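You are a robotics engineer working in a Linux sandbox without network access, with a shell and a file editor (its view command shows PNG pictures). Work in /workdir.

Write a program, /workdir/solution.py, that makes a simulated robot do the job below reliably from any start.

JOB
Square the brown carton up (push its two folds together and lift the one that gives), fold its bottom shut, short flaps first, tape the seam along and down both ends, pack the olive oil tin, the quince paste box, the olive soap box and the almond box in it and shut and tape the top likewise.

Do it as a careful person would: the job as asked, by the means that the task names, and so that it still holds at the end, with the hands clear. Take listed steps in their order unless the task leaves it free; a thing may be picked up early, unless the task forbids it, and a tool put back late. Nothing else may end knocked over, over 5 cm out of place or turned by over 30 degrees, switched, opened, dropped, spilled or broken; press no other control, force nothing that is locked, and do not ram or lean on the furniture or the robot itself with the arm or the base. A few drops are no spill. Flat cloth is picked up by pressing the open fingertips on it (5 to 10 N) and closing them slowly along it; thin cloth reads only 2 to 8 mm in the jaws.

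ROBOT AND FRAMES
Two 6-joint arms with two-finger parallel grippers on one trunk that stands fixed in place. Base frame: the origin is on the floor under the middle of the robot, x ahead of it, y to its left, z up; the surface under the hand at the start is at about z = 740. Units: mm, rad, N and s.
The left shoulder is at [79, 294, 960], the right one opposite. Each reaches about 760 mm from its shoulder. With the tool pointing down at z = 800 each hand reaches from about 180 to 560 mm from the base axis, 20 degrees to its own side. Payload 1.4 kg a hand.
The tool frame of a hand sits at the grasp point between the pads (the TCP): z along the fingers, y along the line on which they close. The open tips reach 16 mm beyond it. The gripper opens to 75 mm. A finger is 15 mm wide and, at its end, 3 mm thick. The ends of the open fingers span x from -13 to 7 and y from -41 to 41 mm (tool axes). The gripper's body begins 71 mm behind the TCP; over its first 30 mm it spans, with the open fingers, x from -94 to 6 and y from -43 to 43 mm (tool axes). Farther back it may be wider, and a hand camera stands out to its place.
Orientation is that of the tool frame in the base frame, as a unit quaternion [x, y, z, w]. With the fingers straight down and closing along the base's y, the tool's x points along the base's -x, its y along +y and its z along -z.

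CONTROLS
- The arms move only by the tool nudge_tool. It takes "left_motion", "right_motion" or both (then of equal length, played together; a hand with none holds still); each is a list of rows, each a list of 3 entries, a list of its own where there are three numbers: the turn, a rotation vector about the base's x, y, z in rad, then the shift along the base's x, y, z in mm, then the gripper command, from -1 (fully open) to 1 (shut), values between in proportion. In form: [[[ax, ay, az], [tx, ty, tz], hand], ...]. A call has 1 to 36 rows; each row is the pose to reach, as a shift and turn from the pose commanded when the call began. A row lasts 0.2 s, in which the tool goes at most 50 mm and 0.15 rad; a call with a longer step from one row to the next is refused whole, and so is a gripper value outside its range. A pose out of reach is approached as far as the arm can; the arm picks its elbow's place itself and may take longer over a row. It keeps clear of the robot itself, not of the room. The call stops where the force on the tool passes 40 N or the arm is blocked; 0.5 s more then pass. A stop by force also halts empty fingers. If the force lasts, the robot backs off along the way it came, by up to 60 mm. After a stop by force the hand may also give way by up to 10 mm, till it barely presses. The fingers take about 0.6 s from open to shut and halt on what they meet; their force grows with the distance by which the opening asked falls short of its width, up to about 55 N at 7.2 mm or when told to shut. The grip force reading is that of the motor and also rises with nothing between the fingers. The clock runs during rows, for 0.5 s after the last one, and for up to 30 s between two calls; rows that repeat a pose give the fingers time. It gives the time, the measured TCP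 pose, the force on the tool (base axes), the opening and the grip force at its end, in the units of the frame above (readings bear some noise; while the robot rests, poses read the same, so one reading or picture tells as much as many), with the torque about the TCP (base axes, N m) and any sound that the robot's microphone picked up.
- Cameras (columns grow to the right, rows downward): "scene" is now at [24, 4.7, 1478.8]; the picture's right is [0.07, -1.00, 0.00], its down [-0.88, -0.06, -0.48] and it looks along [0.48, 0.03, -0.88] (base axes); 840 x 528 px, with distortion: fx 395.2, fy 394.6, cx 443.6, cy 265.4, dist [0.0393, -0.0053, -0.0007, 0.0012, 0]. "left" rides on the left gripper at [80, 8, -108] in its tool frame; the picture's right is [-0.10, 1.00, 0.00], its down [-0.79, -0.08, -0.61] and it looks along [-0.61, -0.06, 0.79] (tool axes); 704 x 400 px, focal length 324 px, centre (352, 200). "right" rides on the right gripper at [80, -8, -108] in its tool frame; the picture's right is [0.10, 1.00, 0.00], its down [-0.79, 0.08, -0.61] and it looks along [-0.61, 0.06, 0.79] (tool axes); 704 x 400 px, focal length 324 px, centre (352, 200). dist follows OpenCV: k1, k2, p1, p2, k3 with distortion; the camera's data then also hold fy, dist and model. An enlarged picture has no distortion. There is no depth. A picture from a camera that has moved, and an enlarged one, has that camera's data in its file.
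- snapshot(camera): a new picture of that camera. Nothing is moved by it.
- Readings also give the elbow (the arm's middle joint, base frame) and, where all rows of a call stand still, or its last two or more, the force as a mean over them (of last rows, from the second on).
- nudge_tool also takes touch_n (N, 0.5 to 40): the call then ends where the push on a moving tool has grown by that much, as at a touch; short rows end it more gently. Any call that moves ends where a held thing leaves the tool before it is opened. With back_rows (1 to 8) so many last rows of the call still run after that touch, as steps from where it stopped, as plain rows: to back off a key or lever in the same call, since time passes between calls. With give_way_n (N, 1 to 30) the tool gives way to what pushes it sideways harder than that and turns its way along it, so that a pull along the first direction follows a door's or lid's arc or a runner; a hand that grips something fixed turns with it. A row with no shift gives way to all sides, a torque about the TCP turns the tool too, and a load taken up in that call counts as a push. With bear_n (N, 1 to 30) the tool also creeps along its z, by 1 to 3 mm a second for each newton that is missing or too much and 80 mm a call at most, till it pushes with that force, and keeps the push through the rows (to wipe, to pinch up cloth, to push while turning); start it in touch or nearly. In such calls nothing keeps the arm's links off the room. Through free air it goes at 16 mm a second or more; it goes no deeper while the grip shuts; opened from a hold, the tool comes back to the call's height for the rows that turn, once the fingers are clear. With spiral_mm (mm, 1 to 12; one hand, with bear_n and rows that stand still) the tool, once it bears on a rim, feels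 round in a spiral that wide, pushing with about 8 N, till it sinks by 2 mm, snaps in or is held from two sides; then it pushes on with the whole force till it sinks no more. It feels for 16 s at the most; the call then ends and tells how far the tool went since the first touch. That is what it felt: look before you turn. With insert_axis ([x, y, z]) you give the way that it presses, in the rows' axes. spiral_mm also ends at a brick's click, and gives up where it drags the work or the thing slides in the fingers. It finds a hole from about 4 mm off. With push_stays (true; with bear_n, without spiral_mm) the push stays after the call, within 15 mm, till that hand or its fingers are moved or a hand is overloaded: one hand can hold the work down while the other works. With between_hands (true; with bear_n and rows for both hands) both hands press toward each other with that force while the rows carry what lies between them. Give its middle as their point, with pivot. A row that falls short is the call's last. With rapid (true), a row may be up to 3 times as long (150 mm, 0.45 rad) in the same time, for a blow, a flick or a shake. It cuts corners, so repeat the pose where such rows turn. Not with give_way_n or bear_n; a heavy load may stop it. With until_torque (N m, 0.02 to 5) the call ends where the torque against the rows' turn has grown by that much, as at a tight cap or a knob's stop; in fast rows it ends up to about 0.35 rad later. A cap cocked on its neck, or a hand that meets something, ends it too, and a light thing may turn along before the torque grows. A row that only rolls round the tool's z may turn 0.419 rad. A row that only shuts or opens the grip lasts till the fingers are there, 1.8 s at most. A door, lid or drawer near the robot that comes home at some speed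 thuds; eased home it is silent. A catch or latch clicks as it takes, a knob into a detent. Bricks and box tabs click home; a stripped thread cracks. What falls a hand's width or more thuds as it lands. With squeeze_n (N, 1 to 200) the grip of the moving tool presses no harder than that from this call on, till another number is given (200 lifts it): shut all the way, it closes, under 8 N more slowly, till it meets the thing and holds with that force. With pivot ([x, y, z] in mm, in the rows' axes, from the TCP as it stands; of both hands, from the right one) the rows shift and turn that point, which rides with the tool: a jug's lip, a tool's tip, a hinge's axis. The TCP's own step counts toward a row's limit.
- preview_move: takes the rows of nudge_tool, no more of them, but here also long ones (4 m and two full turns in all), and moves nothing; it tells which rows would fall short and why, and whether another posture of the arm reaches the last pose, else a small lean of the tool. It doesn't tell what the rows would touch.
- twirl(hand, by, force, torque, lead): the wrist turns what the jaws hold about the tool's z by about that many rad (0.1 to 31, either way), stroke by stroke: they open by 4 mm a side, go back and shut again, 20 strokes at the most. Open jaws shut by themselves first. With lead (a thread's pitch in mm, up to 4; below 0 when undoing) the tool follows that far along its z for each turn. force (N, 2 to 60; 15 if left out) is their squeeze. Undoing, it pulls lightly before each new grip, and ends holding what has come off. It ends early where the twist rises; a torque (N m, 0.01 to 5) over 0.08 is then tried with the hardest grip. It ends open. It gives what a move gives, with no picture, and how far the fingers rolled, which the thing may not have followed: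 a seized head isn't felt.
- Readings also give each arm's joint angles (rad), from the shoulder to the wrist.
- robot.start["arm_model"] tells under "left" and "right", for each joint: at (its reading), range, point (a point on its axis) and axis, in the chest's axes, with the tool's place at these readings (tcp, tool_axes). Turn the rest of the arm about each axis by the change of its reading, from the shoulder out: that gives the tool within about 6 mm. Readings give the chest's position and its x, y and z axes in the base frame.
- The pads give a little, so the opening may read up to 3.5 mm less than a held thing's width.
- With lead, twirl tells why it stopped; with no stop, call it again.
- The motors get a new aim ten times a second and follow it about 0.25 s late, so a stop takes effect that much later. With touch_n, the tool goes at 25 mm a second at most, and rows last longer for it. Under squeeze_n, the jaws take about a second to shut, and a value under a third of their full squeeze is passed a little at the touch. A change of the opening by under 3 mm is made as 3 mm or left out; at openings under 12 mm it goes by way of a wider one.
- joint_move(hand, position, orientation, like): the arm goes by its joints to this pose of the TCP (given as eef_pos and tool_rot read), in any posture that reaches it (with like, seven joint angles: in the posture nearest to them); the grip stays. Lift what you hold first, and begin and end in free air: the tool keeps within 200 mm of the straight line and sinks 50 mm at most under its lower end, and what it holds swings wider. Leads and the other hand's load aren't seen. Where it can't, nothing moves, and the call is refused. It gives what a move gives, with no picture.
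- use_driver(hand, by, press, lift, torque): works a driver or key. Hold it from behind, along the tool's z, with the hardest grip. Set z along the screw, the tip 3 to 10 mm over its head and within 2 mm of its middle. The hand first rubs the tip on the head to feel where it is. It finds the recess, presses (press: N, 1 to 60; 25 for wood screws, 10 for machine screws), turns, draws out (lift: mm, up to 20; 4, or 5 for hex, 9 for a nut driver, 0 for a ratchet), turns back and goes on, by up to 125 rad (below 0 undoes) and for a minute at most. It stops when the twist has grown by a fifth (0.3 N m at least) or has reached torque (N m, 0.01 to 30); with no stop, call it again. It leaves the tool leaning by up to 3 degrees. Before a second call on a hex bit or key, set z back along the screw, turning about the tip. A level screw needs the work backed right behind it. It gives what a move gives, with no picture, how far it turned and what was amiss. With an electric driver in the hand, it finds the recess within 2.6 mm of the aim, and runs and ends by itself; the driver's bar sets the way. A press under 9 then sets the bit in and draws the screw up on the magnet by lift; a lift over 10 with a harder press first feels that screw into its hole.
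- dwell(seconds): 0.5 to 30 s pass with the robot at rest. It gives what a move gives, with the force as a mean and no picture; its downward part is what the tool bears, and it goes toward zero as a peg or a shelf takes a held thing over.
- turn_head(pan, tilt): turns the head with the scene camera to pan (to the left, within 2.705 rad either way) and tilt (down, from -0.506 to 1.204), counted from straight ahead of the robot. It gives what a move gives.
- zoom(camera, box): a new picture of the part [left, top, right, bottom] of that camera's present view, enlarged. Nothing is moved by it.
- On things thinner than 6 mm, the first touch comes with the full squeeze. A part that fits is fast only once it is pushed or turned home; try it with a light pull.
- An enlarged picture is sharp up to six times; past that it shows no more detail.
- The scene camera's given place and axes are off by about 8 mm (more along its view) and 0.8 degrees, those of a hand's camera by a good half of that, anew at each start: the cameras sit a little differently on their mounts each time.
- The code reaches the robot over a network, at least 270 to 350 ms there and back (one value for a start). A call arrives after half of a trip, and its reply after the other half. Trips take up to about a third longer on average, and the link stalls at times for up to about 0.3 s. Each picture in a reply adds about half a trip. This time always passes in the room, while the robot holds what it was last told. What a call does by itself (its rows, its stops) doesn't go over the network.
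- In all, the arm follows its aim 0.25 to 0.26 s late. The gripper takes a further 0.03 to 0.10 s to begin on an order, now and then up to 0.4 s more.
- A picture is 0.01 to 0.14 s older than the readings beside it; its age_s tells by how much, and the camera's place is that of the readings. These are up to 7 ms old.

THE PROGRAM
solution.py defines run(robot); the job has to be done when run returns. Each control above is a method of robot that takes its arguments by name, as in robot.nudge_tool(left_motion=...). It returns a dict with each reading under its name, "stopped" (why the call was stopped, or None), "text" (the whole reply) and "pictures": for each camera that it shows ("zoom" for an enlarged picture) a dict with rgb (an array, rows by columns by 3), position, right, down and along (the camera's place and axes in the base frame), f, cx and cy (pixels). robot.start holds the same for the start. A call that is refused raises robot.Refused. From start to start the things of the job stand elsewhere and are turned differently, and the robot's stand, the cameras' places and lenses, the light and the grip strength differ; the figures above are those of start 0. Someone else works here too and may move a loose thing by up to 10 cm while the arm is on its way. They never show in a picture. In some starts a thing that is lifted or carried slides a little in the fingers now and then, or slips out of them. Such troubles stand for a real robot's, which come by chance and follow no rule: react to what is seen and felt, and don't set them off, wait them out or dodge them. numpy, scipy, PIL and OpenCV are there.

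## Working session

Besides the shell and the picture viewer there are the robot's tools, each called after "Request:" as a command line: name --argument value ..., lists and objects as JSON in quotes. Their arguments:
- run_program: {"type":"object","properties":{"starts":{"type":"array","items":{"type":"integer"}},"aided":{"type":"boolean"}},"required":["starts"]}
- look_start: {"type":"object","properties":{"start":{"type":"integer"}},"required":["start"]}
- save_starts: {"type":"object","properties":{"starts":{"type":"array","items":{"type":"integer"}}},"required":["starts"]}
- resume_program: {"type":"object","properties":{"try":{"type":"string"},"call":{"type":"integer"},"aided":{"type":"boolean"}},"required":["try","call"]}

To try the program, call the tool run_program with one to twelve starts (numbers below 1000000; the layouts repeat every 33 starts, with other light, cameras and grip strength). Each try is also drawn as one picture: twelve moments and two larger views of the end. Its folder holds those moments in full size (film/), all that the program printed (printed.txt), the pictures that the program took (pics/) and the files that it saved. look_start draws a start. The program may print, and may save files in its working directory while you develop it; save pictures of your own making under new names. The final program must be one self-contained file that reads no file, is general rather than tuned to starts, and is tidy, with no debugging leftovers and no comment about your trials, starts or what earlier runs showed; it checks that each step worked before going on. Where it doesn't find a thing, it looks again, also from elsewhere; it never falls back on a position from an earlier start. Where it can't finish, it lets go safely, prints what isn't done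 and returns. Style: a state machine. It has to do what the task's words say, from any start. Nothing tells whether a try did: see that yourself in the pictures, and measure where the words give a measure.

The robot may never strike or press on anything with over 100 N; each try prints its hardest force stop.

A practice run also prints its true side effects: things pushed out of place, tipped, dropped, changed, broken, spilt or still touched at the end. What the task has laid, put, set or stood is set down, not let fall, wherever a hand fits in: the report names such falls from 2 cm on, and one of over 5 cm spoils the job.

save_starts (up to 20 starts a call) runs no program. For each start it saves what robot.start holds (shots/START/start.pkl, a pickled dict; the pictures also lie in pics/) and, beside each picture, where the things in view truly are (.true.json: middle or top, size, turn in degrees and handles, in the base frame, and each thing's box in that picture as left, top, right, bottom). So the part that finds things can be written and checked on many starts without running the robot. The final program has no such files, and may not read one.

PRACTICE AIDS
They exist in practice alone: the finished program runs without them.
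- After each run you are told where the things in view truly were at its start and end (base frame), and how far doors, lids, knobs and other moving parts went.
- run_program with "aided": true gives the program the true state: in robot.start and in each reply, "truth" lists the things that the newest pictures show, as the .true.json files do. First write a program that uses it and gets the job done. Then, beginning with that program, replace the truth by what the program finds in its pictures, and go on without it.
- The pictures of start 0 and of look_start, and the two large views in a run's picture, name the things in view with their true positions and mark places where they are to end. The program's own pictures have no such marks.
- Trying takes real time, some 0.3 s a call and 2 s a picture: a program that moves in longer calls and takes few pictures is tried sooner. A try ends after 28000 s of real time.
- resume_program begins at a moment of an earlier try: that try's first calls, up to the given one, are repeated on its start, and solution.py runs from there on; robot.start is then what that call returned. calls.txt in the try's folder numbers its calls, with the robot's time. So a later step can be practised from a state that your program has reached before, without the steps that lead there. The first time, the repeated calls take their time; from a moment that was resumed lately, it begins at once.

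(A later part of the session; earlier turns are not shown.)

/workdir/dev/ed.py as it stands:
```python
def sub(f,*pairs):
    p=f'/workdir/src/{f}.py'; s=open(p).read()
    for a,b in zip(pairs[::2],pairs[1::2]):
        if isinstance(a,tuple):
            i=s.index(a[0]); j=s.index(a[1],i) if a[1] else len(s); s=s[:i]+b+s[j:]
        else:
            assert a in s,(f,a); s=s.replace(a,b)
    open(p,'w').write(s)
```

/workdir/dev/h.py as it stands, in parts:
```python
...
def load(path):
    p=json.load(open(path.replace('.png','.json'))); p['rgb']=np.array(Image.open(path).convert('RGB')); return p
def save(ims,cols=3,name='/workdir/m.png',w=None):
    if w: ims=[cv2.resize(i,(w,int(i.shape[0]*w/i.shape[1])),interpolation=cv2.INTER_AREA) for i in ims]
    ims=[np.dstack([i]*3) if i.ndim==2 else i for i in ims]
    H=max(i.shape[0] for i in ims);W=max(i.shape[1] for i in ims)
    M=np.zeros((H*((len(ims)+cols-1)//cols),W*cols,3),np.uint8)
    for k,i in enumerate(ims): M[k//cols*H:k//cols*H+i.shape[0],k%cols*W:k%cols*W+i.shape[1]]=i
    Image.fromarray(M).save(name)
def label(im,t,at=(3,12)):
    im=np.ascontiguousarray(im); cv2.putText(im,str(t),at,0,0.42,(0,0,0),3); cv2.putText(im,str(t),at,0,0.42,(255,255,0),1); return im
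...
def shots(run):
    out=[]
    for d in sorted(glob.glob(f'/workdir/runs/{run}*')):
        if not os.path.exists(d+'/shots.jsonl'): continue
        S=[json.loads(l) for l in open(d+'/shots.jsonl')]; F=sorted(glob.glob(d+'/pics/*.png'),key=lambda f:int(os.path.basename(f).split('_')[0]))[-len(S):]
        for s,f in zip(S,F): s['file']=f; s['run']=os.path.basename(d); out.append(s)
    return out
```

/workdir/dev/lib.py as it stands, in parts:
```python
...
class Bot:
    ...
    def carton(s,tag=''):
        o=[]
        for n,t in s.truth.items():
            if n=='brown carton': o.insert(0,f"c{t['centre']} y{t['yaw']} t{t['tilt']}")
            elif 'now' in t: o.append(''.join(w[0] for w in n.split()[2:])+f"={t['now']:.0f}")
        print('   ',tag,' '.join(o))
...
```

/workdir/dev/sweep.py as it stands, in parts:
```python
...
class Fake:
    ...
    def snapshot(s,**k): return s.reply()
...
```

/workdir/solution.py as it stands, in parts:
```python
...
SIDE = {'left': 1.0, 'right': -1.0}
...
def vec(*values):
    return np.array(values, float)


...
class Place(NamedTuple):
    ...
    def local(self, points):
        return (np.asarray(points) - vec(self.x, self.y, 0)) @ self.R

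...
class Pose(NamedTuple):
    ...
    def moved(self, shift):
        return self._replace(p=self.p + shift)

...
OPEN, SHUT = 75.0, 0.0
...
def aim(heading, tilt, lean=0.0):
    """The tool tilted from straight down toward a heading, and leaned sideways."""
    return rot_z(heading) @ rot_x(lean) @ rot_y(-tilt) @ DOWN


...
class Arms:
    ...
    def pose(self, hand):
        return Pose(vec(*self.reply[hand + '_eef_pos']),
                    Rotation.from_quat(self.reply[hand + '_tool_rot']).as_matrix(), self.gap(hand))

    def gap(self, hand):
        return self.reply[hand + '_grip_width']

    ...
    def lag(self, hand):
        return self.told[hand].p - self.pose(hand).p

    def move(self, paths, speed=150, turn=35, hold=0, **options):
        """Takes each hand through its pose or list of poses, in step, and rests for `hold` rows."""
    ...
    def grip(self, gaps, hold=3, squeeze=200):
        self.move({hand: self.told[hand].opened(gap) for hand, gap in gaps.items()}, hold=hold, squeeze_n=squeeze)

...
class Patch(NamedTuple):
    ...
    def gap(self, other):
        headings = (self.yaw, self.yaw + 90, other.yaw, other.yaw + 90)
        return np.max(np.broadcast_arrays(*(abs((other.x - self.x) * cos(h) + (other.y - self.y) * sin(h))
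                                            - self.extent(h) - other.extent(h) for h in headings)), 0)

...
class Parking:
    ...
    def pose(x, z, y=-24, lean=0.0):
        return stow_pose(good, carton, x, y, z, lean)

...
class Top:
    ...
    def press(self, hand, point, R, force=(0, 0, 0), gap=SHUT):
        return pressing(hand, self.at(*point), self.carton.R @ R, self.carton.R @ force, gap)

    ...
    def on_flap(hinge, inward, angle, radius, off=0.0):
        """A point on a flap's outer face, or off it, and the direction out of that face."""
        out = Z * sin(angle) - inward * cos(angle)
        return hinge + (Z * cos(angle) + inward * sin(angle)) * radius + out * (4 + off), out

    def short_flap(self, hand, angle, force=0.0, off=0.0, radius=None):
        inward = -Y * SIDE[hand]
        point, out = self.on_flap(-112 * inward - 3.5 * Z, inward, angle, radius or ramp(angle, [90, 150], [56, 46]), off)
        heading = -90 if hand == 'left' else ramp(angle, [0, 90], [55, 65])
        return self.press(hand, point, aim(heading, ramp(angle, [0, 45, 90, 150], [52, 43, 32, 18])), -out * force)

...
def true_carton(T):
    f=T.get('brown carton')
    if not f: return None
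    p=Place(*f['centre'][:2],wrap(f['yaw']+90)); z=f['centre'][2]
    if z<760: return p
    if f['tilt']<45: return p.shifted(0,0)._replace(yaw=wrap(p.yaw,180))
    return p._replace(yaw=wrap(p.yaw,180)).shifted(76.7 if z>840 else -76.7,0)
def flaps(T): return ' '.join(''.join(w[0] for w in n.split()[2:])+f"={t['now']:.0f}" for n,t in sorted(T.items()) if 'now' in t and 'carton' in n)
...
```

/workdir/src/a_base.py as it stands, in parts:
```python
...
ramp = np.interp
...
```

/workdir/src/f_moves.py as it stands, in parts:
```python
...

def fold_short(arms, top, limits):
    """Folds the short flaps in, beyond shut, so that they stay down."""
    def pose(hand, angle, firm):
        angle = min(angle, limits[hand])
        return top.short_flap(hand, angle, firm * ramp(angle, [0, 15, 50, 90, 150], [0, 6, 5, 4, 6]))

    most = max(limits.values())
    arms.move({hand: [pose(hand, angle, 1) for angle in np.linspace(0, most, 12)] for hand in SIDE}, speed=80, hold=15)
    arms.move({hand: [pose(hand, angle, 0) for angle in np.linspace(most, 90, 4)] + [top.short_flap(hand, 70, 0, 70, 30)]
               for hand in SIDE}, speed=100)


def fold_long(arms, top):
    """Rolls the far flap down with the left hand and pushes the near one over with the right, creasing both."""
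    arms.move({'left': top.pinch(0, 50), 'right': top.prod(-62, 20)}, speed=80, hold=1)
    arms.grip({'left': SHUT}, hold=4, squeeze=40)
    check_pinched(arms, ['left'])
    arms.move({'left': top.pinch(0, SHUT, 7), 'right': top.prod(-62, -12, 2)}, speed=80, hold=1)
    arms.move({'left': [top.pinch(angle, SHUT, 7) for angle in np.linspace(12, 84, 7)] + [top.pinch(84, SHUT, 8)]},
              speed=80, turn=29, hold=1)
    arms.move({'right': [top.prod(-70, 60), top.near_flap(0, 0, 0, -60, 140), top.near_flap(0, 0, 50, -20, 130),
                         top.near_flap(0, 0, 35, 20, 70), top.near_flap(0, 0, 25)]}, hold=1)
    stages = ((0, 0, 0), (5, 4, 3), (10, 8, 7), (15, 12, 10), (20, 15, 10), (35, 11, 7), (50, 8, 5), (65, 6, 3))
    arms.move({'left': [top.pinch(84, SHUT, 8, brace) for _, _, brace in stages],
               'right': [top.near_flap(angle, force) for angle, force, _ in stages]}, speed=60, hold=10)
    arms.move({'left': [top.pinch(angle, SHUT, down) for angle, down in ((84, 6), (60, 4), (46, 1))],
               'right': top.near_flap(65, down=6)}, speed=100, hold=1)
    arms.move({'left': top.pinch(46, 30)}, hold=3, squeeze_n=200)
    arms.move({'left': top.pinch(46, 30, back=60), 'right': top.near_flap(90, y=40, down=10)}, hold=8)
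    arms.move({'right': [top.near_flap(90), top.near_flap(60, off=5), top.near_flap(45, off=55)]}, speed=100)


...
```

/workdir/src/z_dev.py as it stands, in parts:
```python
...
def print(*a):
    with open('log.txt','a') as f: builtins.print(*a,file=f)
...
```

View /workdir/m.png

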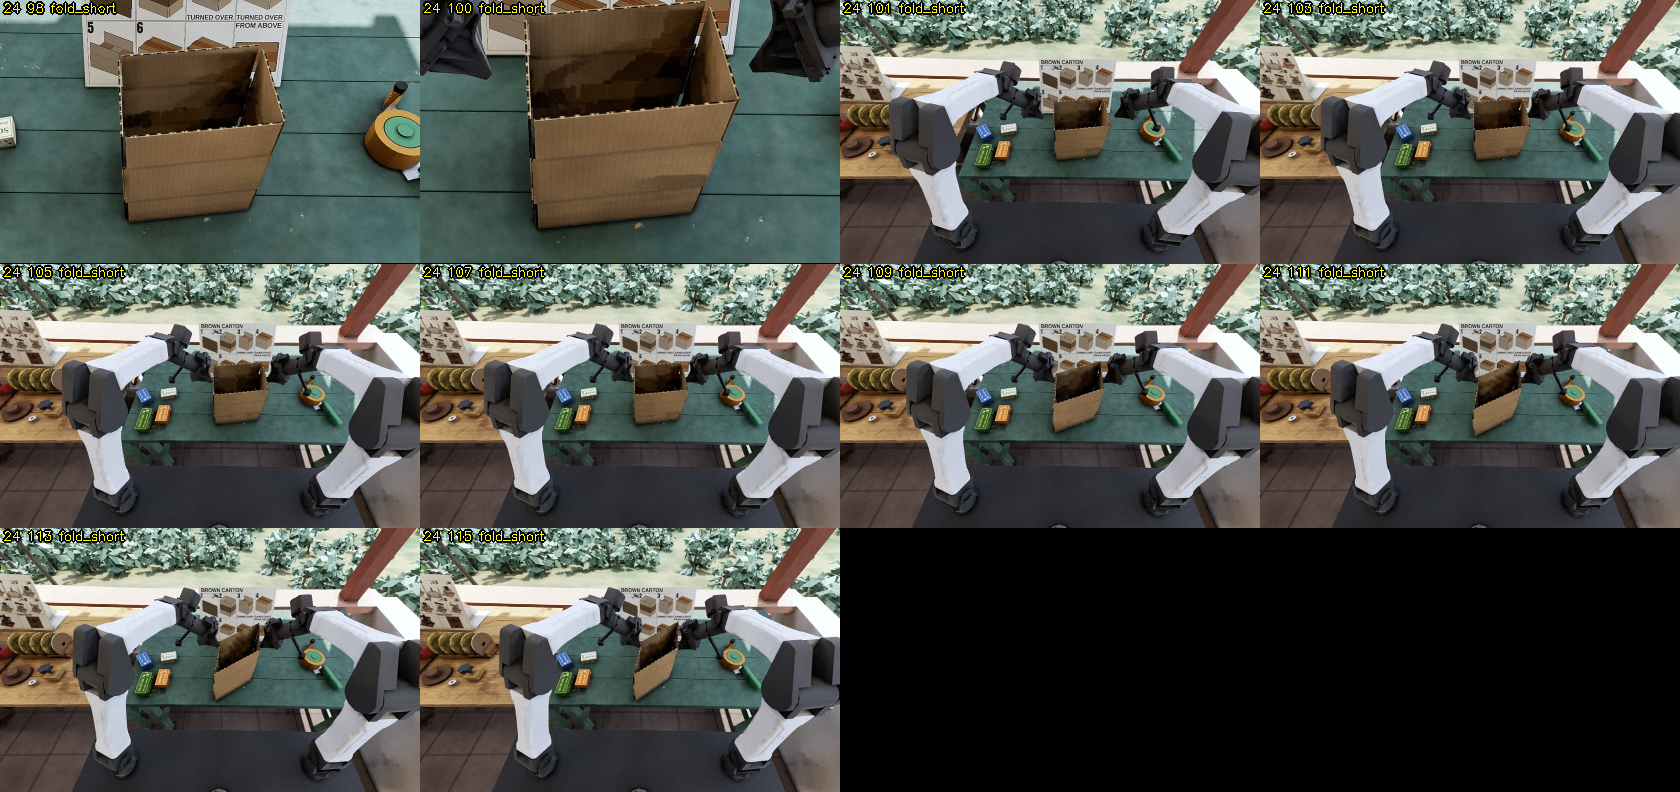

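```bash
cd /workdir; cat > /tmp/a.py <<'E'
import sys; sys.path.insert(0,'/workdir/dev')
from h import *
S={s['n']:s for s in shots('093')}
ims=[label(cv2.resize(load(S[n]['file'])['rgb'][120:330,340:640],None,fx=2.2,fy=2.2,interpolation=cv2.INTER_CUBIC),n) for n in (105,107,109,111)]
save(ims,2)
for n in (107,109): print({k:(t.get('centre'),t.get('yaw'),t.get('size')) for k,t in S[n]['truth'].items() if 'carton' in k})
E
python3 /tmp/a.py
```

```text
{'brown carton': ([400.0, -80.0, 866.0], -82.0, [220.0, 101.0, 4.0]), 'brown carton inside': (None, -82.0, [208.0, 138.0]), 'brown carton right bottom flap': ([491.0, -184.0, 951.0], None, None), 'brown carton left bottom flap': ([463.0, 31.0, 951.0], None, None), 'brown carton right wall': ([491.0, -187.0, 866.0], None, None), 'brown carton left wall': ([462.0, 35.0, 866.0], None, None), 'brown carton front bottom flap': ([400.0, -80.0, 955.0], None, None), 'brown carton back bottom flap': ([553.0, -73.0, 955.0], None, None), 'brown carton back wall': ([553.0, -73.0, 866.0], None, None), 'brown carton right top flap': ([491.0, -187.0, 782.0], None, None), 'brown carton left top flap': ([462.0, 35.0, 782.0], None, None), 'brown carton front top flap': ([401.0, -80.0, 778.0], None, None)}
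{'brown carton': ([382.0, -72.0, 866.0], -68.0, [220.0, 101.0, 4.0]), 'brown carton inside': (None, -68.0, [208.0, 138.0]), 'brown carton right bottom flap': ([500.0, -174.0, 951.0], None, None), 'brown carton left bottom flap': ([418.0, 26.0, 951.0], None, None), 'brown carton right wall': ([500.0, -178.0, 866.0], None, None), 'brown carton left wall': ([418.0, 30.0, 866.0], None, None), 'brown carton back bottom flap': ([535.0, -76.0, 955.0], None, None), 'brown carton front bottom flap': ([382.0, -72.0, 955.0], None, None), 'brown carton back wall': ([535.0, -76.0, 866.0], None, None), 'brown carton right top flap': ([500.0, -178.0, 782.0], None, None), 'brown carton left top flap': ([418.0, 30.0, 782.0], None, None), 'brown carton back top flap': ([535.0, -76.0, 778.0], None, None)}
```

View /workdir/m.png

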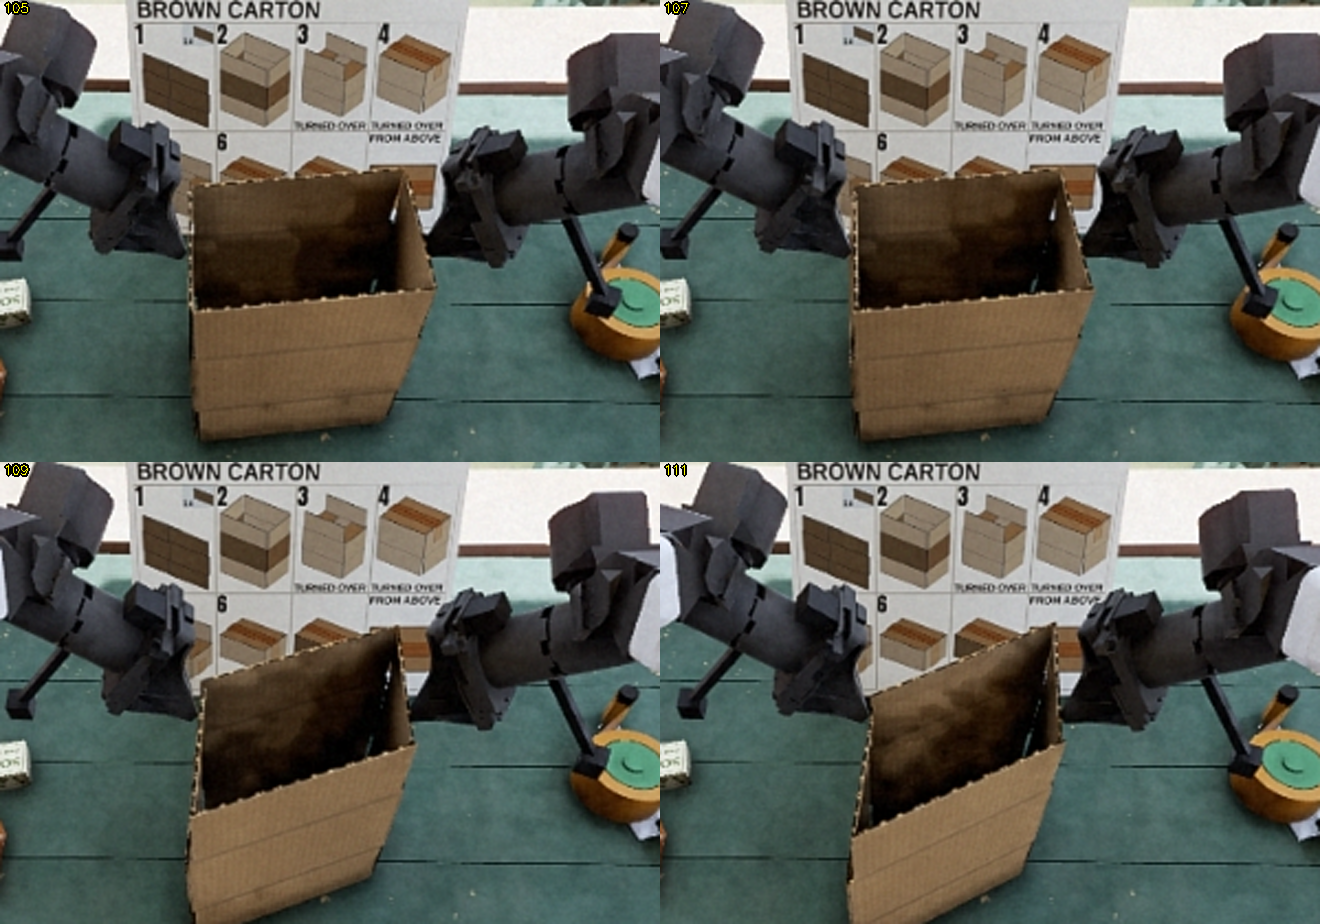

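```bash
cd /workdir; cat > dev/tips.py <<'E'
def tips(arms,top,tag):
    arms.robot.snapshot(camera='scene'); T=arms.robot.truth; c=true_carton(T)
    print(tag,*[(top.carton.local(arms.pose(h).tips)-Z*top.z).round() for h in SIDE],'gap',*[round(arms.gap(h)) for h in SIDE],c and vec(*c).round(),re.sub(r'\b(\w*tf|bw|rw)=\S+ ?','',flaps(T)) if top.z>900 else flaps(T))
E
./dv fold_long 092 96; cat dev/tips.py >> solution.py; cat >> solution.py <<'E'
def fold_short(arms,top,limits):
    arms.move({h:top.short_flap(h,0,0,6,62) for h in SIDE},speed=80,hold=1); tips(arms,top,'near')
    arms.move({h:top.short_flap(h,45,6,0,60) for h in SIDE},speed=400,turn=60,hold=2); tips(arms,top,'45')
    arms.move({h:top.short_flap(h,0,0,20,62) for h in SIDE},speed=80,hold=1); tips(arms,top,'free')
    raise SystemExit
E
```

```text
(no output)
```

Request:
resume_program --try "runs/092_start24" --call 96 --aided true

```text
start 24: the program ran to its end; ended at 241 s after 10 calls; force stops 0; side effects: none; picture: runs/094_start24/film.png
truly, at the start (base frame, mm): brown carton middle [476.0, -173.0, 742.0], turned -91.0 degrees; olive oil tin middle [433.0, 90.0, 759.0], turned -55.0 degrees; brown carton inside top [431.0, -172.0, 818.0], turned -91.0 degrees; quince paste box middle [453.0, 250.0, 756.0], turned -12.0 degrees; olive soap box middle [578.0, 66.0, 755.0], turned 79.0 degrees; almond box middle [581.0, 227.0, 759.0], turned -165.0 degrees; brown carton left bottom flap middle [391.0, -136.0, 748.0], turned to 0.0 degrees (shut 90.0, open 0.0); brown carton front bottom flap middle [387.0, -171.0, 742.0], turned to 0.0 degrees (shut 90.0, open 0.0); brown carton left wall middle [476.0, -137.0, 748.0], turned to 2.0 degrees (shut 90.0,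 open 0.0); brown carton back bottom flap middle [385.0, -321.0, 751.0], turned to 0.0 degrees (shut 90.0, open 0.0); brown carton back wall middle [474.0, -322.0, 751.0], turned to 178.0 degrees (shut 90.0, open 0.0); brown carton left top flap middle [561.0, -138.0, 748.0], turned to 0.0 degrees (shut 90.0, open 0.0); brown carton front top flap middle [565.0, -174.0, 742.0], turned to 0.0 degrees (shut 90.0, open 0.0); brown carton back top flap middle [563.0, -323.0, 751.0], turned to 0.0 degrees (shut 90.0, open 0.0); green tape gun middle [520.0, -512.0, 769.0], turned 15.0 degrees
truly, at the end (base frame, mm): brown carton middle [399.0, -79.0, 866.0], turned -83.0 degrees; olive oil tin middle [401.0, 374.0, 759.0], turned -1.0 degrees; brown carton inside top [475.0, -69.0, 911.0], turned -83.0 degrees; quince paste box middle [431.0, 293.0, 756.0], turned 0.0 degrees; olive soap box middle [565.0, 291.0, 755.0], turned 102.0 degrees; almond box middle [538.0, 416.0, 759.0], turned -143.0 degrees; brown carton left bottom flap middle [462.0, 24.0, 950.0], turned to 17.0 degrees (shut 90.0, open 0.0); brown carton right bottom flap middle [490.0, -176.0, 950.0], turned to 16.1 degrees (shut 90.0, open 0.0); brown carton left wall middle [462.0, 35.0, 866.0], turned to 85.0 degrees (shut 90.0, open 0.0); brown carton right wall middle [490.0, -187.0, 866.0], turned to 85.0 degrees (shut 90.0, open 0.0); brown carton front bottom flap middle [399.0, -79.0, 955.0], turned to -0.4 degrees (shut 90.0, open 0.0); brown carton back bottom flap middle [553.0, -72.0, 955.0], turned to -0.2 degrees (shut 90.0, open 0.0); brown carton left top flap middle [462.0, 35.0, 782.0], turned to -0.0 degrees (shut 90.0, open 0.0); brown carton right top flap middle [490.0, -187.0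, 782.0], turned to 0.1 degrees (shut 90.0, open 0.0); brown carton back wall middle [553.0, -72.0, 866.0], turned to 95.0 degrees (shut 90.0, open 0.0); brown carton front top flap middle [400.0, -79.0, 778.0], turned to 0.8 degrees (shut 90.0, open 0.0)
truly, parts that move: brown carton left bottom flap turns from 90 (shut) to 0 (open) degrees: 0 at the start, 0 to 37.5 on the way, 17 at the end; brown carton front bottom flap turns from 90 (shut) to 0 (open) degrees: 0 at the start, -0.4 to 0.2 on the way, -0.4 at the end; brown carton left wall turns from 90 (shut) to 0 (open) degrees: 2 at the start, 2 to 86.6 on the way, 85 at the end; brown carton back bottom flap turns from 90 (shut) to 0 (open) degrees: 0 at the start, -0.2 to 0.2 on the way, -0.2 at the end; brown carton back wall turns from 90 (shut) to 0 (open) degrees: 178 at the start, 93.4 to 178 on the way, 95 at the end; brown carton left top flap turns from 90 (shut) to 0 (open) degrees: 0 at the start, 0 to 0 on the way, -0 at the end; brown carton front top flap turns from 90 (shut) to 0 (open) degrees: 0 at the start, 0 to 1.2 on the way, 0.8 at the end; brown carton back top flap turns from 90 (shut) to 0 (open) degrees: 0 at the start, 0 to 0.2 on the way, 0.2 at the end
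```

```bash
cd /workdir; ./lg; ./dv fold_long 092 96; cat dev/tips.py >> solution.py; cat >> solution.py <<'E'
def fork(top,hand,angle,gap,force=0,up=0,inset=0,r=58):
    inward=-Y*SIDE[hand]
    point,out=top.on_flap(-112*inward-3.5*Z,inward,angle,r,-4)
    return top.press(hand,point+Z*up+inward*inset,aim(0,17),-out*force,gap)
def fold_short(arms,top,limits):
    arms.move({h:[arms.told[h].moved(Z*60),fork(top,h,0,45,up=60),fork(top,h,0,45,up=25)] for h in SIDE},speed=120,hold=1); lag={h:arms.lag(h) for h in SIDE}
    arms.move({h:fork(top,h,0,45).moved(lag[h]) for h in SIDE},speed=80,hold=1); tips(arms,top,'near')
    arms.grip(dict.fromkeys(SIDE,SHUT),squeeze=5,hold=6); tips(arms,top,'shut')
    for a,F in ((5,3),(15,6),(30,7),(45,7)):
        arms.move({h:fork(top,h,a,SHUT,F).moved(lag[h]) for h in SIDE},speed=60,hold=1); tips(arms,top,f'{a} {F}')
    arms.move({h:fork(top,h,20,45) for h in SIDE},speed=80,hold=3); tips(arms,top,'free')
    raise SystemExit
E
```

```text
== 094_start24
[96 t0] survey
[96 t0] fold_short
    carton [476. -76.   7.] err [ 3.  -2.8 -1.8] g0.89  t90 rbf=-1 rw=87 
near [ -2. 124.  60.] [   1. -122.   55.] gap 0 0 [476. -76.   7.] bbf=0 fbf=0 lbf=0 lw=87 rbf=-1 
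45 [-0. 84. 34.] [ -4. -81.  34.] gap 0 0 [476. -70.   7.] bbf=-0 fbf=-0 lbf=38 lw=85 rbf=36 
free [  1. 135.  53.] [   0. -136.   55.] gap 0 0 [475. -70.   7.] bbf=-0 fbf=-0 lbf=17 lw=85 rbf=16 
```

Request:
resume_program --try "runs/092_start24" --call 96 --aided true

```text
start 24: the program ran to its end; ended at 259 s after 19 calls; force stops 0; side effects: none; picture: runs/095_start24/film.png
truly, at the start (base frame, mm): brown carton middle [476.0, -173.0, 742.0], turned -91.0 degrees; olive oil tin middle [433.0, 90.0, 759.0], turned -55.0 degrees; brown carton inside top [431.0, -172.0, 818.0], turned -91.0 degrees; quince paste box middle [453.0, 250.0, 756.0], turned -12.0 degrees; olive soap box middle [578.0, 66.0, 755.0], turned 79.0 degrees; almond box middle [581.0, 227.0, 759.0], turned -165.0 degrees; brown carton left bottom flap middle [391.0, -136.0, 748.0], turned to 0.0 degrees (shut 90.0, open 0.0); brown carton front bottom flap middle [387.0, -171.0, 742.0], turned to 0.0 degrees (shut 90.0, open 0.0); brown carton left wall middle [476.0, -137.0, 748.0], turned to 2.0 degrees (shut 90.0, open 0.0); brown carton back bottom flap middle [385.0, -321.0, 751.0], turned to 0.0 degrees (shut 90.0, open 0.0); brown carton back wall middle [474.0, -322.0, 751.0], turned to 178.0 degrees (shut 90.0, open 0.0); brown carton left top flap middle [561.0, -138.0, 748.0], turned to 0.0 degrees (shut 90.0, open 0.0); brown carton front top flap middle [565.0, -174.0, 742.0], turned to 0.0 degrees (shut 90.0, open 0.0); brown carton back top flap middle [563.0, -323.0, 751.0], turned to 0.0 degrees (shut 90.0, open 0.0); green tape gun middle [520.0, -512.0, 769.0], turned 15.0 degrees
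truly, at the end (base frame, mm): brown carton middle [396.0, -81.0, 866.0], turned -81.0 degrees; olive oil tin middle [401.0, 374.0, 759.0], turned -1.0 degrees; brown carton inside top [472.0, -69.0, 911.0], turned -81.0 degrees; quince paste box middle [431.0, 293.0, 756.0], turned 0.0 degrees; olive soap box middle [565.0, 291.0, 755.0], turned 102.0 degrees; almond box middle [538.0, 416.0, 759.0], turned -143.0 degrees; brown carton left bottom flap middle [456.0, 31.0, 951.0], turned to 1.5 degrees (shut 90.0, open 0.0); brown carton right bottom flap middle [489.0, -183.0, 951.0], turned to 9.9 degrees (shut 90.0, open 0.0); brown carton left wall middle [456.0, 32.0, 866.0], turned to 82.8 degrees (shut 90.0, open 0.0); brown carton right wall middle [490.0, -189.0, 866.0], turned to 82.8 degrees (shut 90.0, open 0.0); brown carton back bottom flap middle [549.0, -76.0, 955.0], turned to 0.2 degrees (shut 90.0, open 0.0); brown carton front bottom flap middle [396.0, -81.0, 955.0], turned to 0.2 degrees (shut 90.0, open 0.0); brown carton back wall middle [549.0, -76.0, 866.0], turned to 97.2 degrees (shut 90.0, open 0.0); brown carton left top flap middle [456.0, 32.0, 782.0], turned to -0.0 degrees (shut 90.0, open 0.0); brown carton right top flap middle [489.0, -189.0, 782.0], turned to 0.1 degrees (shut 90.0, open 0.0); brown carton front top flap middle [397.0, -81.0, 778.0], turned to 1.5 degrees (shut 90.0, open 0.0)
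truly, parts that move: brown carton left bottom flap turns from 90 (shut) to 0 (open) degrees: 0 at the start, -1.9 to 6.3 on the way, 1.5 at the end; brown carton front bottom flap turns from 90 (shut) to 0 (open) degrees: 0 at the start, 0 to 0.2 on the way, 0.2 at the end; brown carton left wall turns from 90 (shut) to 0 (open) degrees: 2 at the start, 2 to 86.6 on the way, 82.8 at the end; brown carton back bottom flap turns from 90 (shut) to 0 (open) degrees: 0 at the start, 0 to 0.2 on the way, 0.2 at the end; brown carton back wall turns from 90 (shut) to 0 (open) degrees: 178 at the start, 93.4 to 178 on the way, 97.2 at the end; brown carton left top flap turns from 90 (shut) to 0 (open) degrees: 0 at the start, 0 to 0 on the way, -0 at the end; brown carton front top flap turns from 90 (shut) to 0 (open) degrees: 0 at the start, 0 to 4.3 on the way, 1.5 at the end; brown carton back top flap turns from 90 (shut) to 0 (open) degrees: 0 at the start, -0.3 to 0.2 on the way, -0.1 at the end
```

```bash
cd /workdir; ./lg
```

```text
== 095_start24
[96 t0] survey
[96 t0] fold_short
    carton [476. -76.   7.] err [ 3.  -2.8 -1.8] g0.89  t90 rbf=-1 rw=87 
near [  4. 109.  42.] [  -0. -112.   54.] gap 45 45 [476. -76.   7.] bbf=0 fbf=0 lbf=0 lw=87 rbf=-1 
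shut [  5. 107.  46.] [  -1. -111.   55.] gap 3 3 [476. -75.   7.] bbf=0 fbf=0 lbf=-2 lw=86 rbf=-0 
5 3 [  6. 101.  46.] [  -1. -106.   56.] gap 4 4 [478. -76.   7.] bbf=0 fbf=0 lbf=-0 lw=86 rbf=2 
15 6 [ 2. 98. 46.] [ -2. -96.  56.] gap 4 6 [475. -74.   8.] bbf=0 fbf=0 lbf=2 lw=86 rbf=9 
30 7 [-1. 93. 45.] [ -2. -91.  53.] gap 5 7 [474. -75.   8.] bbf=0 fbf=0 lbf=4 lw=85 rbf=16 
45 7 [-2. 91. 43.] [ -2. -80.  49.] gap 5 10 [473. -75.   8.] bbf=0 fbf=0 lbf=6 lw=85 rbf=25 
free [ 0. 92. 46.] [ -1. -91.  45.] gap 46 45 [472. -69.   9.] bbf=0 fbf=0 lbf=2 lw=83 rbf=10 
```

```bash
cd /workdir; cat > /tmp/e.py <<'E'
import sys; sys.path.insert(0,'/workdir/dev')
from ed import sub
sub('f_moves',('def fold_short','def fold_long'),'''def fold_short(arms, top, limits):
    """Folds the short flaps in, beyond shut, so that they stay down.

    The first push is brisk: under a slow one the open sleeve slips sideways and collapses.
    """
    def pose(hand, angle, firm):
        angle = min(angle, limits[hand])
        return top.short_flap(hand, angle, firm * ramp(angle, [60, 90, 150], [6, 4.5, 6]))

    most = max(limits.values())
    arms.move({hand: top.short_flap(hand, 0, 0, 8, 60) for hand in SIDE}, speed=80, hold=1)
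    arms.move({hand: [pose(hand, angle, 1) for angle in np.linspace(55, most, 11)] for hand in SIDE},
              speed=240, turn=41, hold=15)
    arms.move({hand: [pose(hand, angle, 0) for angle in np.linspace(most, 90, 4)] + [top.short_flap(hand, 70, 0, 70, 30)]
               for hand in SIDE}, speed=100)


''')
E
python3 /tmp/e.py; ./dv turn_over 092 96
```

```text
(no output)
```

Request:
resume_program --try "runs/092_start24" --call 96 --aided true

```text
start 24: the program ran to its end; ended at 339 s after 72 calls; force stops 0; side effects: none; picture: runs/096_start24/film.png
truly, at the start (base frame, mm): brown carton middle [476.0, -173.0, 742.0], turned -91.0 degrees; olive oil tin middle [433.0, 90.0, 759.0], turned -55.0 degrees; brown carton inside top [431.0, -172.0, 818.0], turned -91.0 degrees; quince paste box middle [453.0, 250.0, 756.0], turned -12.0 degrees; olive soap box middle [578.0, 66.0, 755.0], turned 79.0 degrees; almond box middle [581.0, 227.0, 759.0], turned -165.0 degrees; brown carton left bottom flap middle [391.0, -136.0, 748.0], turned to 0.0 degrees (shut 90.0, open 0.0); brown carton front bottom flap middle [387.0, -171.0, 742.0], turned to 0.0 degrees (shut 90.0, open 0.0); brown carton left wall middle [476.0, -137.0, 748.0], turned to 2.0 degrees (shut 90.0, open 0.0); brown carton back bottom flap middle [385.0, -321.0, 751.0], turned to 0.0 degrees (shut 90.0, open 0.0); brown carton back wall middle [474.0, -322.0, 751.0], turned to 178.0 degrees (shut 90.0, open 0.0); brown carton left top flap middle [561.0, -138.0, 748.0], turned to 0.0 degrees (shut 90.0, open 0.0); brown carton front top flap middle [565.0, -174.0, 742.0], turned to 0.0 degrees (shut 90.0, open 0.0); brown carton back top flap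 middle [563.0, -323.0, 751.0], turned to 0.0 degrees (shut 90.0, open 0.0); green tape gun middle [520.0, -512.0, 769.0], turned 15.0 degrees
truly, at the end (base frame, mm): brown carton middle [401.0, -57.0, 866.0], turned -26.0 degrees; olive oil tin middle [401.0, 374.0, 759.0], turned -1.0 degrees; brown carton inside top [435.0, 12.0, 911.0], turned -26.0 degrees; quince paste box middle [431.0, 293.0, 756.0], turned 0.0 degrees; olive soap box middle [565.0, 291.0, 755.0], turned 102.0 degrees; almond box middle [538.0, 416.0, 759.0], turned -143.0 degrees; green tape gun middle [520.0, -512.0, 769.0], turned 15.0 degrees; spindle block middle [450.0, 838.0, 755.0], turned -90.0 degrees
truly, parts that move: brown carton left bottom flap turns from 90 (shut) to 0 (open) degrees: 0 at the start, 0 to 2.9 on the way, 1.4 at the end; brown carton front bottom flap turns from 90 (shut) to 0 (open) degrees: 0 at the start, -1.9 to 0.2 on the way, -0.4 at the end; brown carton left wall turns from 90 (shut) to 0 (open) degrees: 2 at the start, 2 to 86.6 on the way, 46.9 at the end; brown carton back bottom flap turns from 90 (shut) to 0 (open) degrees: 0 at the start, -4.2 to 0.2 on the way, 0.1 at the end; brown carton back wall turns from 90 (shut) to 0 (open) degrees: 178 at the start, 93.4 to 178 on the way, 133.1 at the end; brown carton left top flap turns from 90 (shut) to 0 (open) degrees: 0 at the start, 0 to 0 on the way, -0 at the end; brown carton front top flap turns from 90 (shut) to 0 (open) degrees: 0 at the start, -0.8 to 1.2 on the way, 0.4 at the end; brown carton back top flap turns from 90 (shut) to 0 (open) degrees: 0 at the start, -0.3 to 1.5 on the way, -0.3 at the end
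```

```bash
cd /workdir; ./lg
```

```text
== 096_start24
[96 t0] survey
[96 t0] fold_short
    carton [476. -76.   7.] err [ 3.  -2.8 -1.8] g0.89  t90 rbf=-1 rw=87 
[103 t246] fold_long
    low grade carton 0.24 [523.  -22.8 -85.5]
    low grade carton 0.3 [529.8 -25.5  90.8]
    low grade carton 0.35 [521.9 -29.8  89.4]
    low grade carton 0.19 [515.1 -28.5  77.2]
fold_long: the carton is not to be seen
[113 t264] fold_long
    low grade carton 0.25 [521.1 -22.  -84.8]
    low grade carton 0.27 [520.1 -28.5  89.2]
    low grade carton 0.33 [518.1 -29.4  91.5]
    low grade carton 0.21 [518.1 -28.5  77.2]
fold_long: the carton is not to be seen
[124 t279] fold_long
    low grade carton 0.26 [527.1 -20.5 -84.8]
    low grade carton 0.29 [518.9 -17.1 -83.6]
    low grade carton 0.35 [526.1 -33.8  86.2]
    low grade carton 0.2 [512.1 -28.5  77.1]
fold_long: the carton is not to be seen
[135 t294] fold_long
    low grade carton 0.25 [524.9 -21.2 -84.8]
    low grade carton 0.25 [509.9 -13.4 -82.1]
    low grade carton 0.35 [526.1 -33.8  86.2]
    low grade carton 0.19 [511.1 -28.5  77.2]
fold_long: the carton is not to be seen
[146 t309] fold_long
    low grade carton 0.23 [518.9 -22.8 -85.5]
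    low grade carton 0.29 [521.1 -10.8 -81.8]
    low grade carton 0.33 [518.5 -33.4  86.2]
    low grade carton 0.21 [518.1 -28.1  77.2]
fold_long: the carton is not to be seen
[157 t324] fold_long
    low grade carton 0.25 [524.9 -21.2 -84.8]
    low grade carton 0.27 [512.1 -17.1 -83.2]
    low grade carton 0.34 [521.5 -33.8  87. ]
    low grade carton 0.21 [518.1 -28.5  77.2]
fold_long: the carton is not to be seen
Not done: the job stopped at "fold_long".
```

```bash
cd /workdir; ./dv fold_long 092 96; cat dev/tips.py >> solution.py; cat >> solution.py <<'E'
def fork(top,hand,angle,gap,force=0,up=0,off=0,r=58):
    inward=-Y*SIDE[hand]
    point,out=top.on_flap(-112*inward-3.5*Z,inward,angle,r,off-2)
    return top.press(hand,point+Z*up+inward*gap/2,aim(0,17),-out*force,gap)
def fold_short(arms,top,limits):
    arms.move({h:[arms.told[h].moved(Z*60),fork(top,h,0,45,up=60,off=20),fork(top,h,0,45,up=25,off=20)] for h in SIDE},speed=120,hold=1); lag={h:arms.lag(h) for h in SIDE}
    arms.move({h:fork(top,h,0,45,off=15).moved(lag[h]*.5) for h in SIDE},speed=80,hold=1); tips(arms,top,'near')
    for a,F in ((2,1.5),(5,3),(8,4),(12,5),(20,6),(30,6),(45,6)):
        arms.move({h:fork(top,h,a,30,F).moved(lag[h]*.5) for h in SIDE},speed=60,hold=1); tips(arms,top,f'{a} {F}')
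    arms.move({h:fork(top,h,10,45,off=10) for h in SIDE},speed=80,hold=3); tips(arms,top,'free')
    raise SystemExit
E
```

```text
(no output)
```

Request:
resume_program --try "runs/092_start24" --call 96 --aided true

```text
start 24: the program ran to its end; ended at 447 s after 139 calls; force stops 0; side effects: none; picture: runs/097_start24/film.png
truly, at the start (base frame, mm): brown carton middle [476.0, -173.0, 742.0], turned -91.0 degrees; olive oil tin middle [433.0, 90.0, 759.0], turned -55.0 degrees; brown carton inside top [431.0, -172.0, 818.0], turned -91.0 degrees; quince paste box middle [453.0, 250.0, 756.0], turned -12.0 degrees; olive soap box middle [578.0, 66.0, 755.0], turned 79.0 degrees; almond box middle [581.0, 227.0, 759.0], turned -165.0 degrees; brown carton left bottom flap middle [391.0, -136.0, 748.0], turned to 0.0 degrees (shut 90.0, open 0.0); brown carton front bottom flap middle [387.0, -171.0, 742.0], turned to 0.0 degrees (shut 90.0, open 0.0); brown carton left wall middle [476.0, -137.0, 748.0], turned to 2.0 degrees (shut 90.0, open 0.0); brown carton back bottom flap middle [385.0, -321.0, 751.0], turned to 0.0 degrees (shut 90.0, open 0.0); brown carton back wall middle [474.0, -322.0, 751.0], turned to 178.0 degrees (shut 90.0, open 0.0); brown carton left top flap middle [561.0, -138.0, 748.0], turned to 0.0 degrees (shut 90.0, open 0.0); brown carton front top flap middle [565.0, -174.0, 742.0], turned to 0.0 degrees (shut 90.0, open 0.0); brown carton back top flap middle [563.0, -323.0, 751.0], turned to 0.0 degrees (shut 90.0, open 0.0); green tape gun middle [520.0, -512.0, 769.0], turned 15.0 degrees
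truly, at the end (base frame, mm): brown carton middle [411.0, -42.0, 866.0], turned -80.0 degrees; olive oil tin middle [401.0, 374.0, 759.0], turned -1.0 degrees; brown carton inside top [487.0, -29.0, 911.0], turned -80.0 degrees; quince paste box middle [431.0, 293.0, 756.0], turned 0.0 degrees; olive soap box middle [565.0, 291.0, 755.0], turned 102.0 degrees; almond box middle [538.0, 416.0, 759.0], turned -143.0 degrees; green tape gun middle [520.0, -512.0, 769.0], turned 15.0 degrees; spindle block middle [450.0, 838.0, 755.0], turned -90.0 degrees
truly, parts that move: brown carton left bottom flap turns from 90 (shut) to 0 (open) degrees: 0 at the start, -1.3 to 17.2 on the way, 5.4 at the end; brown carton front bottom flap turns from 90 (shut) to 0 (open) degrees: 0 at the start, -1.8 to 0.2 on the way, -1.4 at the end; brown carton left wall turns from 90 (shut) to 0 (open) degrees: 2 at the start, 2 to 86.6 on the way, 81.5 at the end; brown carton back bottom flap turns from 90 (shut) to 0 (open) degrees: 0 at the start, -5.2 to 0.2 on the way, -1.4 at the end; brown carton back wall turns from 90 (shut) to 0 (open) degrees: 178 at the start, 93.4 to 178 on the way, 98.5 at the end; brown carton left top flap turns from 90 (shut) to 0 (open) degrees: 0 at the start, 0 to 0 on the way, -0 at the end; brown carton front top flap turns from 90 (shut) to 0 (open) degrees: 0 at the start, 0 to 2.2 on the way, 0.8 at the end; brown carton back top flap turns from 90 (shut) to 0 (open) degrees: 0 at the start, 0 to 1.7 on the way, 1.4 at the end
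```

```bash
cd /workdir; ./lg; tail -4 runs/096*/calls.txt | cut -c1-300; sed -n 4,8p runs/096*/calls.txt | cut -c1-300; grep -n "^10[0-3]\b" runs/096*/calls.txt | cut -c1-400
```

```text
== 097_start24
[96 t0] survey
[96 t0] fold_short
    carton [476. -76.   7.] err [ 3.  -2.8 -1.8] g0.89  t90 rbf=-1 rw=87 
near [12. 97. 52.] [  -1. -107.   54.] gap 45 45 [476. -76.   7.] bbf=0 fbf=0 lbf=0 lw=87 rbf=-1 
2 1.5 [ 6. 88. 49.] [ -1. -95.  54.] gap 30 30 [476. -76.   7.] bbf=0 fbf=0 lbf=2 lw=86 rbf=2 
5 3 [ 2. 86. 49.] [ -2. -89.  55.] gap 30 30 [474. -71.   8.] bbf=0 fbf=0 lbf=4 lw=83 rbf=6 
8 4 [-2. 84. 47.] [ -1. -85.  58.] gap 30 30 [473. -69.   9.] bbf=0 fbf=0 lbf=7 lw=81 rbf=9 
12 5 [-3. 82. 46.] [ -0. -81.  57.] gap 30 30 [472. -67.  10.] bbf=0 fbf=0 lbf=9 lw=80 rbf=12 
20 6 [-6. 80. 45.] [ -0. -76.  56.] gap 30 30 [470. -66.  10.] bbf=-0 fbf=0 lbf=13 lw=79 rbf=14 
30 6 [-9. 79. 41.] [ -0. -73.  50.] gap 30 30 [468. -65.  11.] bbf=-1 fbf=0 lbf=11 lw=79 rbf=20 
   >> 116 stopped in row 3 (left hand): the arm was blocked (hand on something outside); the commanded pose is now the m
fold_short: stopped in row 3 (left hand): the arm was blocked (hand on something outside); the commanded pose is now the measured one
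[121 t266] fold_short
    carton [468. -67.  12.] err [ 4.4 -3.9 -6. ] g0.70  t90 rbf=9 rw=79 BAD
near [  7. 100.  48.] [  -0. -106.   53.] gap 45 45 [468. -67.  12.] bbf=-1 fbf=0 lbf=1 lw=79 rbf=9 
2 1.5 [13. 78. 62.] [ -2. -93.  53.] gap 30 30 [468. -64.  12.] bbf=-1 fbf=0 lbf=2 lw=79 rbf=10 
5 3 [17. 72. 57.] [ -1. -88.  58.] gap 30 30 [471. -60.  11.] bbf=-1 fbf=0 lbf=5 lw=75 rbf=14 
8 4 [16. 70. 57.] [ -1. -85.  57.] gap 30 30 [471. -56.  11.] bbf=-2 fbf=0 lbf=7 lw=73 rbf=15 
12 5 [15. 68. 53.] [ -1. -82.  57.] gap 31 30 [470. -55.  10.] bbf=-3 fbf=-1 lbf=10 lw=71 rbf=16 
20 6 [11. 67. 53.] [ -2. -77.  53.] gap 31 30 [466. -52.  11.] bbf=-5 fbf=-1 lbf=10 lw=70 rbf=20 
   >> 138 left hand out of reach, approached as far as the arm can: row 1 (row 1: the arm would meet the other arm; short by 3.0 mm and 0.017 rad)
   >> 139 stopped in row 2 (left hand): the arm was blocked (hand on something outside); the commanded pose is now the m
fold_short: stopped in row 2 (left hand): the arm was blocked (hand on something outside); the commanded pose is now the measured one
[144 t302] fold_short
    carton [469. -51.  12.] err [ 4.7 -6.4 -4.5] g0.71  t90 rbf=9 rw=71 BAD
near [  5. 103.  57.] [   0. -107.   52.] gap 46 45 [469. -50.  12.] bbf=-1 fbf=-1 lbf=-1 lw=71 rbf=9 
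2 1.5 [ 4. 86. 61.] [ -2. -92.  53.] gap 30 30 [468. -42.  13.] bbf=-1 fbf=-1 lbf=-1 lw=72 rbf=9 
5 3 [ 9. 77. 62.] [ -1. -86.  57.] gap 31 30 [470. -39.  13.] bbf=-1 fbf=-1 lbf=4 lw=72 rbf=12 
8 4 [21. 65. 62.] [ -1. -85.  57.] gap 31 30 [478. -43.   9.] bbf=-3 fbf=-1 lbf=10 lw=72 rbf=15 
12 5 [19. 65. 62.] [ -1. -81.  56.] gap 31 31 [476. -41.   9.] bbf=-3 fbf=-1 lbf=12 lw=72 rbf=17 
20 6 [17. 63. 60.] [ -1. -76.  55.] gap 31 31 [476. -41.   9.] bbf=-5 fbf=-2 lbf=13 lw=72 rbf=21 
   >> 161 stopped in row 2 (left hand): the arm was blocked (hand on something outside); the commanded pose is now the m
fold_short: stopped in row 2 (left hand): the arm was blocked (hand on something outside); the commanded pose is now the measured one
[166 t338] fold_short
    carton [476. -41.  11.] err [ 3.2 -4.1 -2.6] g0.77  t90 rbf=10 
near [  5. 103.  57.] [  -0. -107.   51.] gap 45 45 [476. -40.  12.] bbf=-1 fbf=-1 lbf=-0 lw=72 rbf=10 
2 1.5 [ 2. 89. 58.] [ -0. -91.  56.] gap 30 30 [475. -30.  13.] bbf=-1 fbf=-1 lbf=-1 lw=72 rbf=10 
5 3 [ 2. 82. 56.] [ -1. -85.  57.] gap 30 30 [475. -27.  13.] bbf=-1 fbf=-1 lbf=4 lw=73 rbf=12 
8 4 [ 4. 78. 52.] [ -1. -82.  56.] gap 30 30 [476. -27.  12.] bbf=-2 fbf=-1 lbf=8 lw=73 rbf=13 
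12 5 [11. 72. 53.] [ -1. -80.  57.] gap 30 31 [481. -29.  10.] bbf=-3 fbf=-1 lbf=10 lw=73 rbf=17 
   >> 181 left hand out of reach, approached as far as the arm can: row 2 (row 2: the arm would meet the other arm; short by 7.0 mm and 0.017 rad)
20 6 [14. 68. 52.] [ -2. -76.  54.] gap 30 31 [481. -32.   8.] bbf=-4 fbf=-2 lbf=14 lw=74 rbf=22 
   >> 184 stopped in row 2 (left hand): the arm was blocked (hand on something outside); the commanded pose is now the m
fold_short: stopped in row 2 (left hand): the arm was blocked (hand on something outside); the commanded pose is now the measured one
[189 t374] fold_short
    carton [481. -35.  10.] err [ 1.5 -2.2 -0.8] g0.81  t90  
near [  5. 104.  57.] [  -0. -107.   51.] gap 45 45 [480. -33.  11.] bbf=-2 fbf=-2 lbf=0 lw=74 rbf=10 
2 1.5 [ 1. 89. 57.] [ -1. -92.  51.] gap 30 30 [479. -22.  12.] bbf=-2 fbf=-2 lbf=-1 lw=74 rbf=10 
5 3 [ 1. 84. 57.] [ -1. -85.  57.] gap 30 30 [479. -21.  12.] bbf=-2 fbf=-2 lbf=3 lw=74 rbf=12 
8 4 [ 1. 80. 56.] [ -0. -81.  56.] gap 30 30 [479. -21.  12.] bbf=-2 fbf=-2 lbf=6 lw=74 rbf=15 
12 5 [ 1. 77. 56.] [ -1. -78.  56.] gap 31 31 [479. -21.  12.] bbf=-2 fbf=-2 lbf=10 lw=75 rbf=17 
   >> 204 left hand out of reach, approached as far as the arm can: row 3 (row 3: the arm would meet the other arm; short by 8.0 mm and 0.017 rad)
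20 6 [ 7. 67. 56.] [ -1. -74.  53.] gap 31 31 [483. -30.  10.] bbf=-2 fbf=-2 lbf=15 lw=79 rbf=24 
   >> 207 stopped in row 2 (left hand): the arm was blocked (hand on something outside); the commanded pose is now the m
fold_short: stopped in row 2 (left hand): the arm was blocked (hand on something outside); the commanded pose is now the measured one
[212 t411] fold_short
    carton [485. -31.  12.] err [ 0.7 -1.3 -1.3] g0.80  t90  
near [  2. 107.  58.] [  -1. -106.   50.] gap 45 45 [485. -31.  12.] bbf=-1 fbf=-1 lbf=2 lw=78 rbf=10 
2 1.5 [ 2. 89. 60.] [  1. -91.  57.] gap 30 30 [484. -23.  13.] bbf=-1 fbf=-1 lbf=0 lw=78 rbf=10 
5 3 [ 0. 83. 58.] [ -0. -85.  58.] gap 30 30 [483. -22.  13.] bbf=-1 fbf=-1 lbf=4 lw=78 rbf=12 
8 4 [ 0. 78. 56.] [  1. -79.  56.] gap 30 30 [483. -22.  13.] bbf=-1 fbf=-1 lbf=8 lw=78 rbf=19 
12 5 [-0. 74. 55.] [ -0. -77.  55.] gap 30 30 [482. -24.  12.] bbf=-1 fbf=-1 lbf=11 lw=79 rbf=20 
   >> 227 left hand out of reach, approached as far as the arm can: row 3 (row 3: the arm would meet the other arm; short by 8.0 mm and 0.017 rad)
20 6 [ 7. 65. 55.] [ -2. -74.  53.] gap 30 30 [487. -29.  10.] bbf=-2 fbf=-1 lbf=17 lw=81 rbf=26 
   >> 230 stopped in row 2 (left hand): the arm was blocked (hand on something outside); the commanded pose is now the m
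fold_short: stopped in row 2 (left hand): the arm was blocked (hand on something outside); the commanded pose is now the measured one
Not done: the job stopped at "fold_short".
165 331.8 s snapshot
166 333.8 s nudge_tool
167 335.6 s nudge_tool
168 339.0 s nudge_tool
4 7.5 s turn_head
5 7.8 s snapshot
6 9.6 s turn_head
7 9.9 s snapshot
8 11.6 s turn_head
100:100 234.6 s zoom
101:101 236.2 s nudge_tool
102:102 242.4 s nudge_tool
103:103 245.6 s nudge_tool
```

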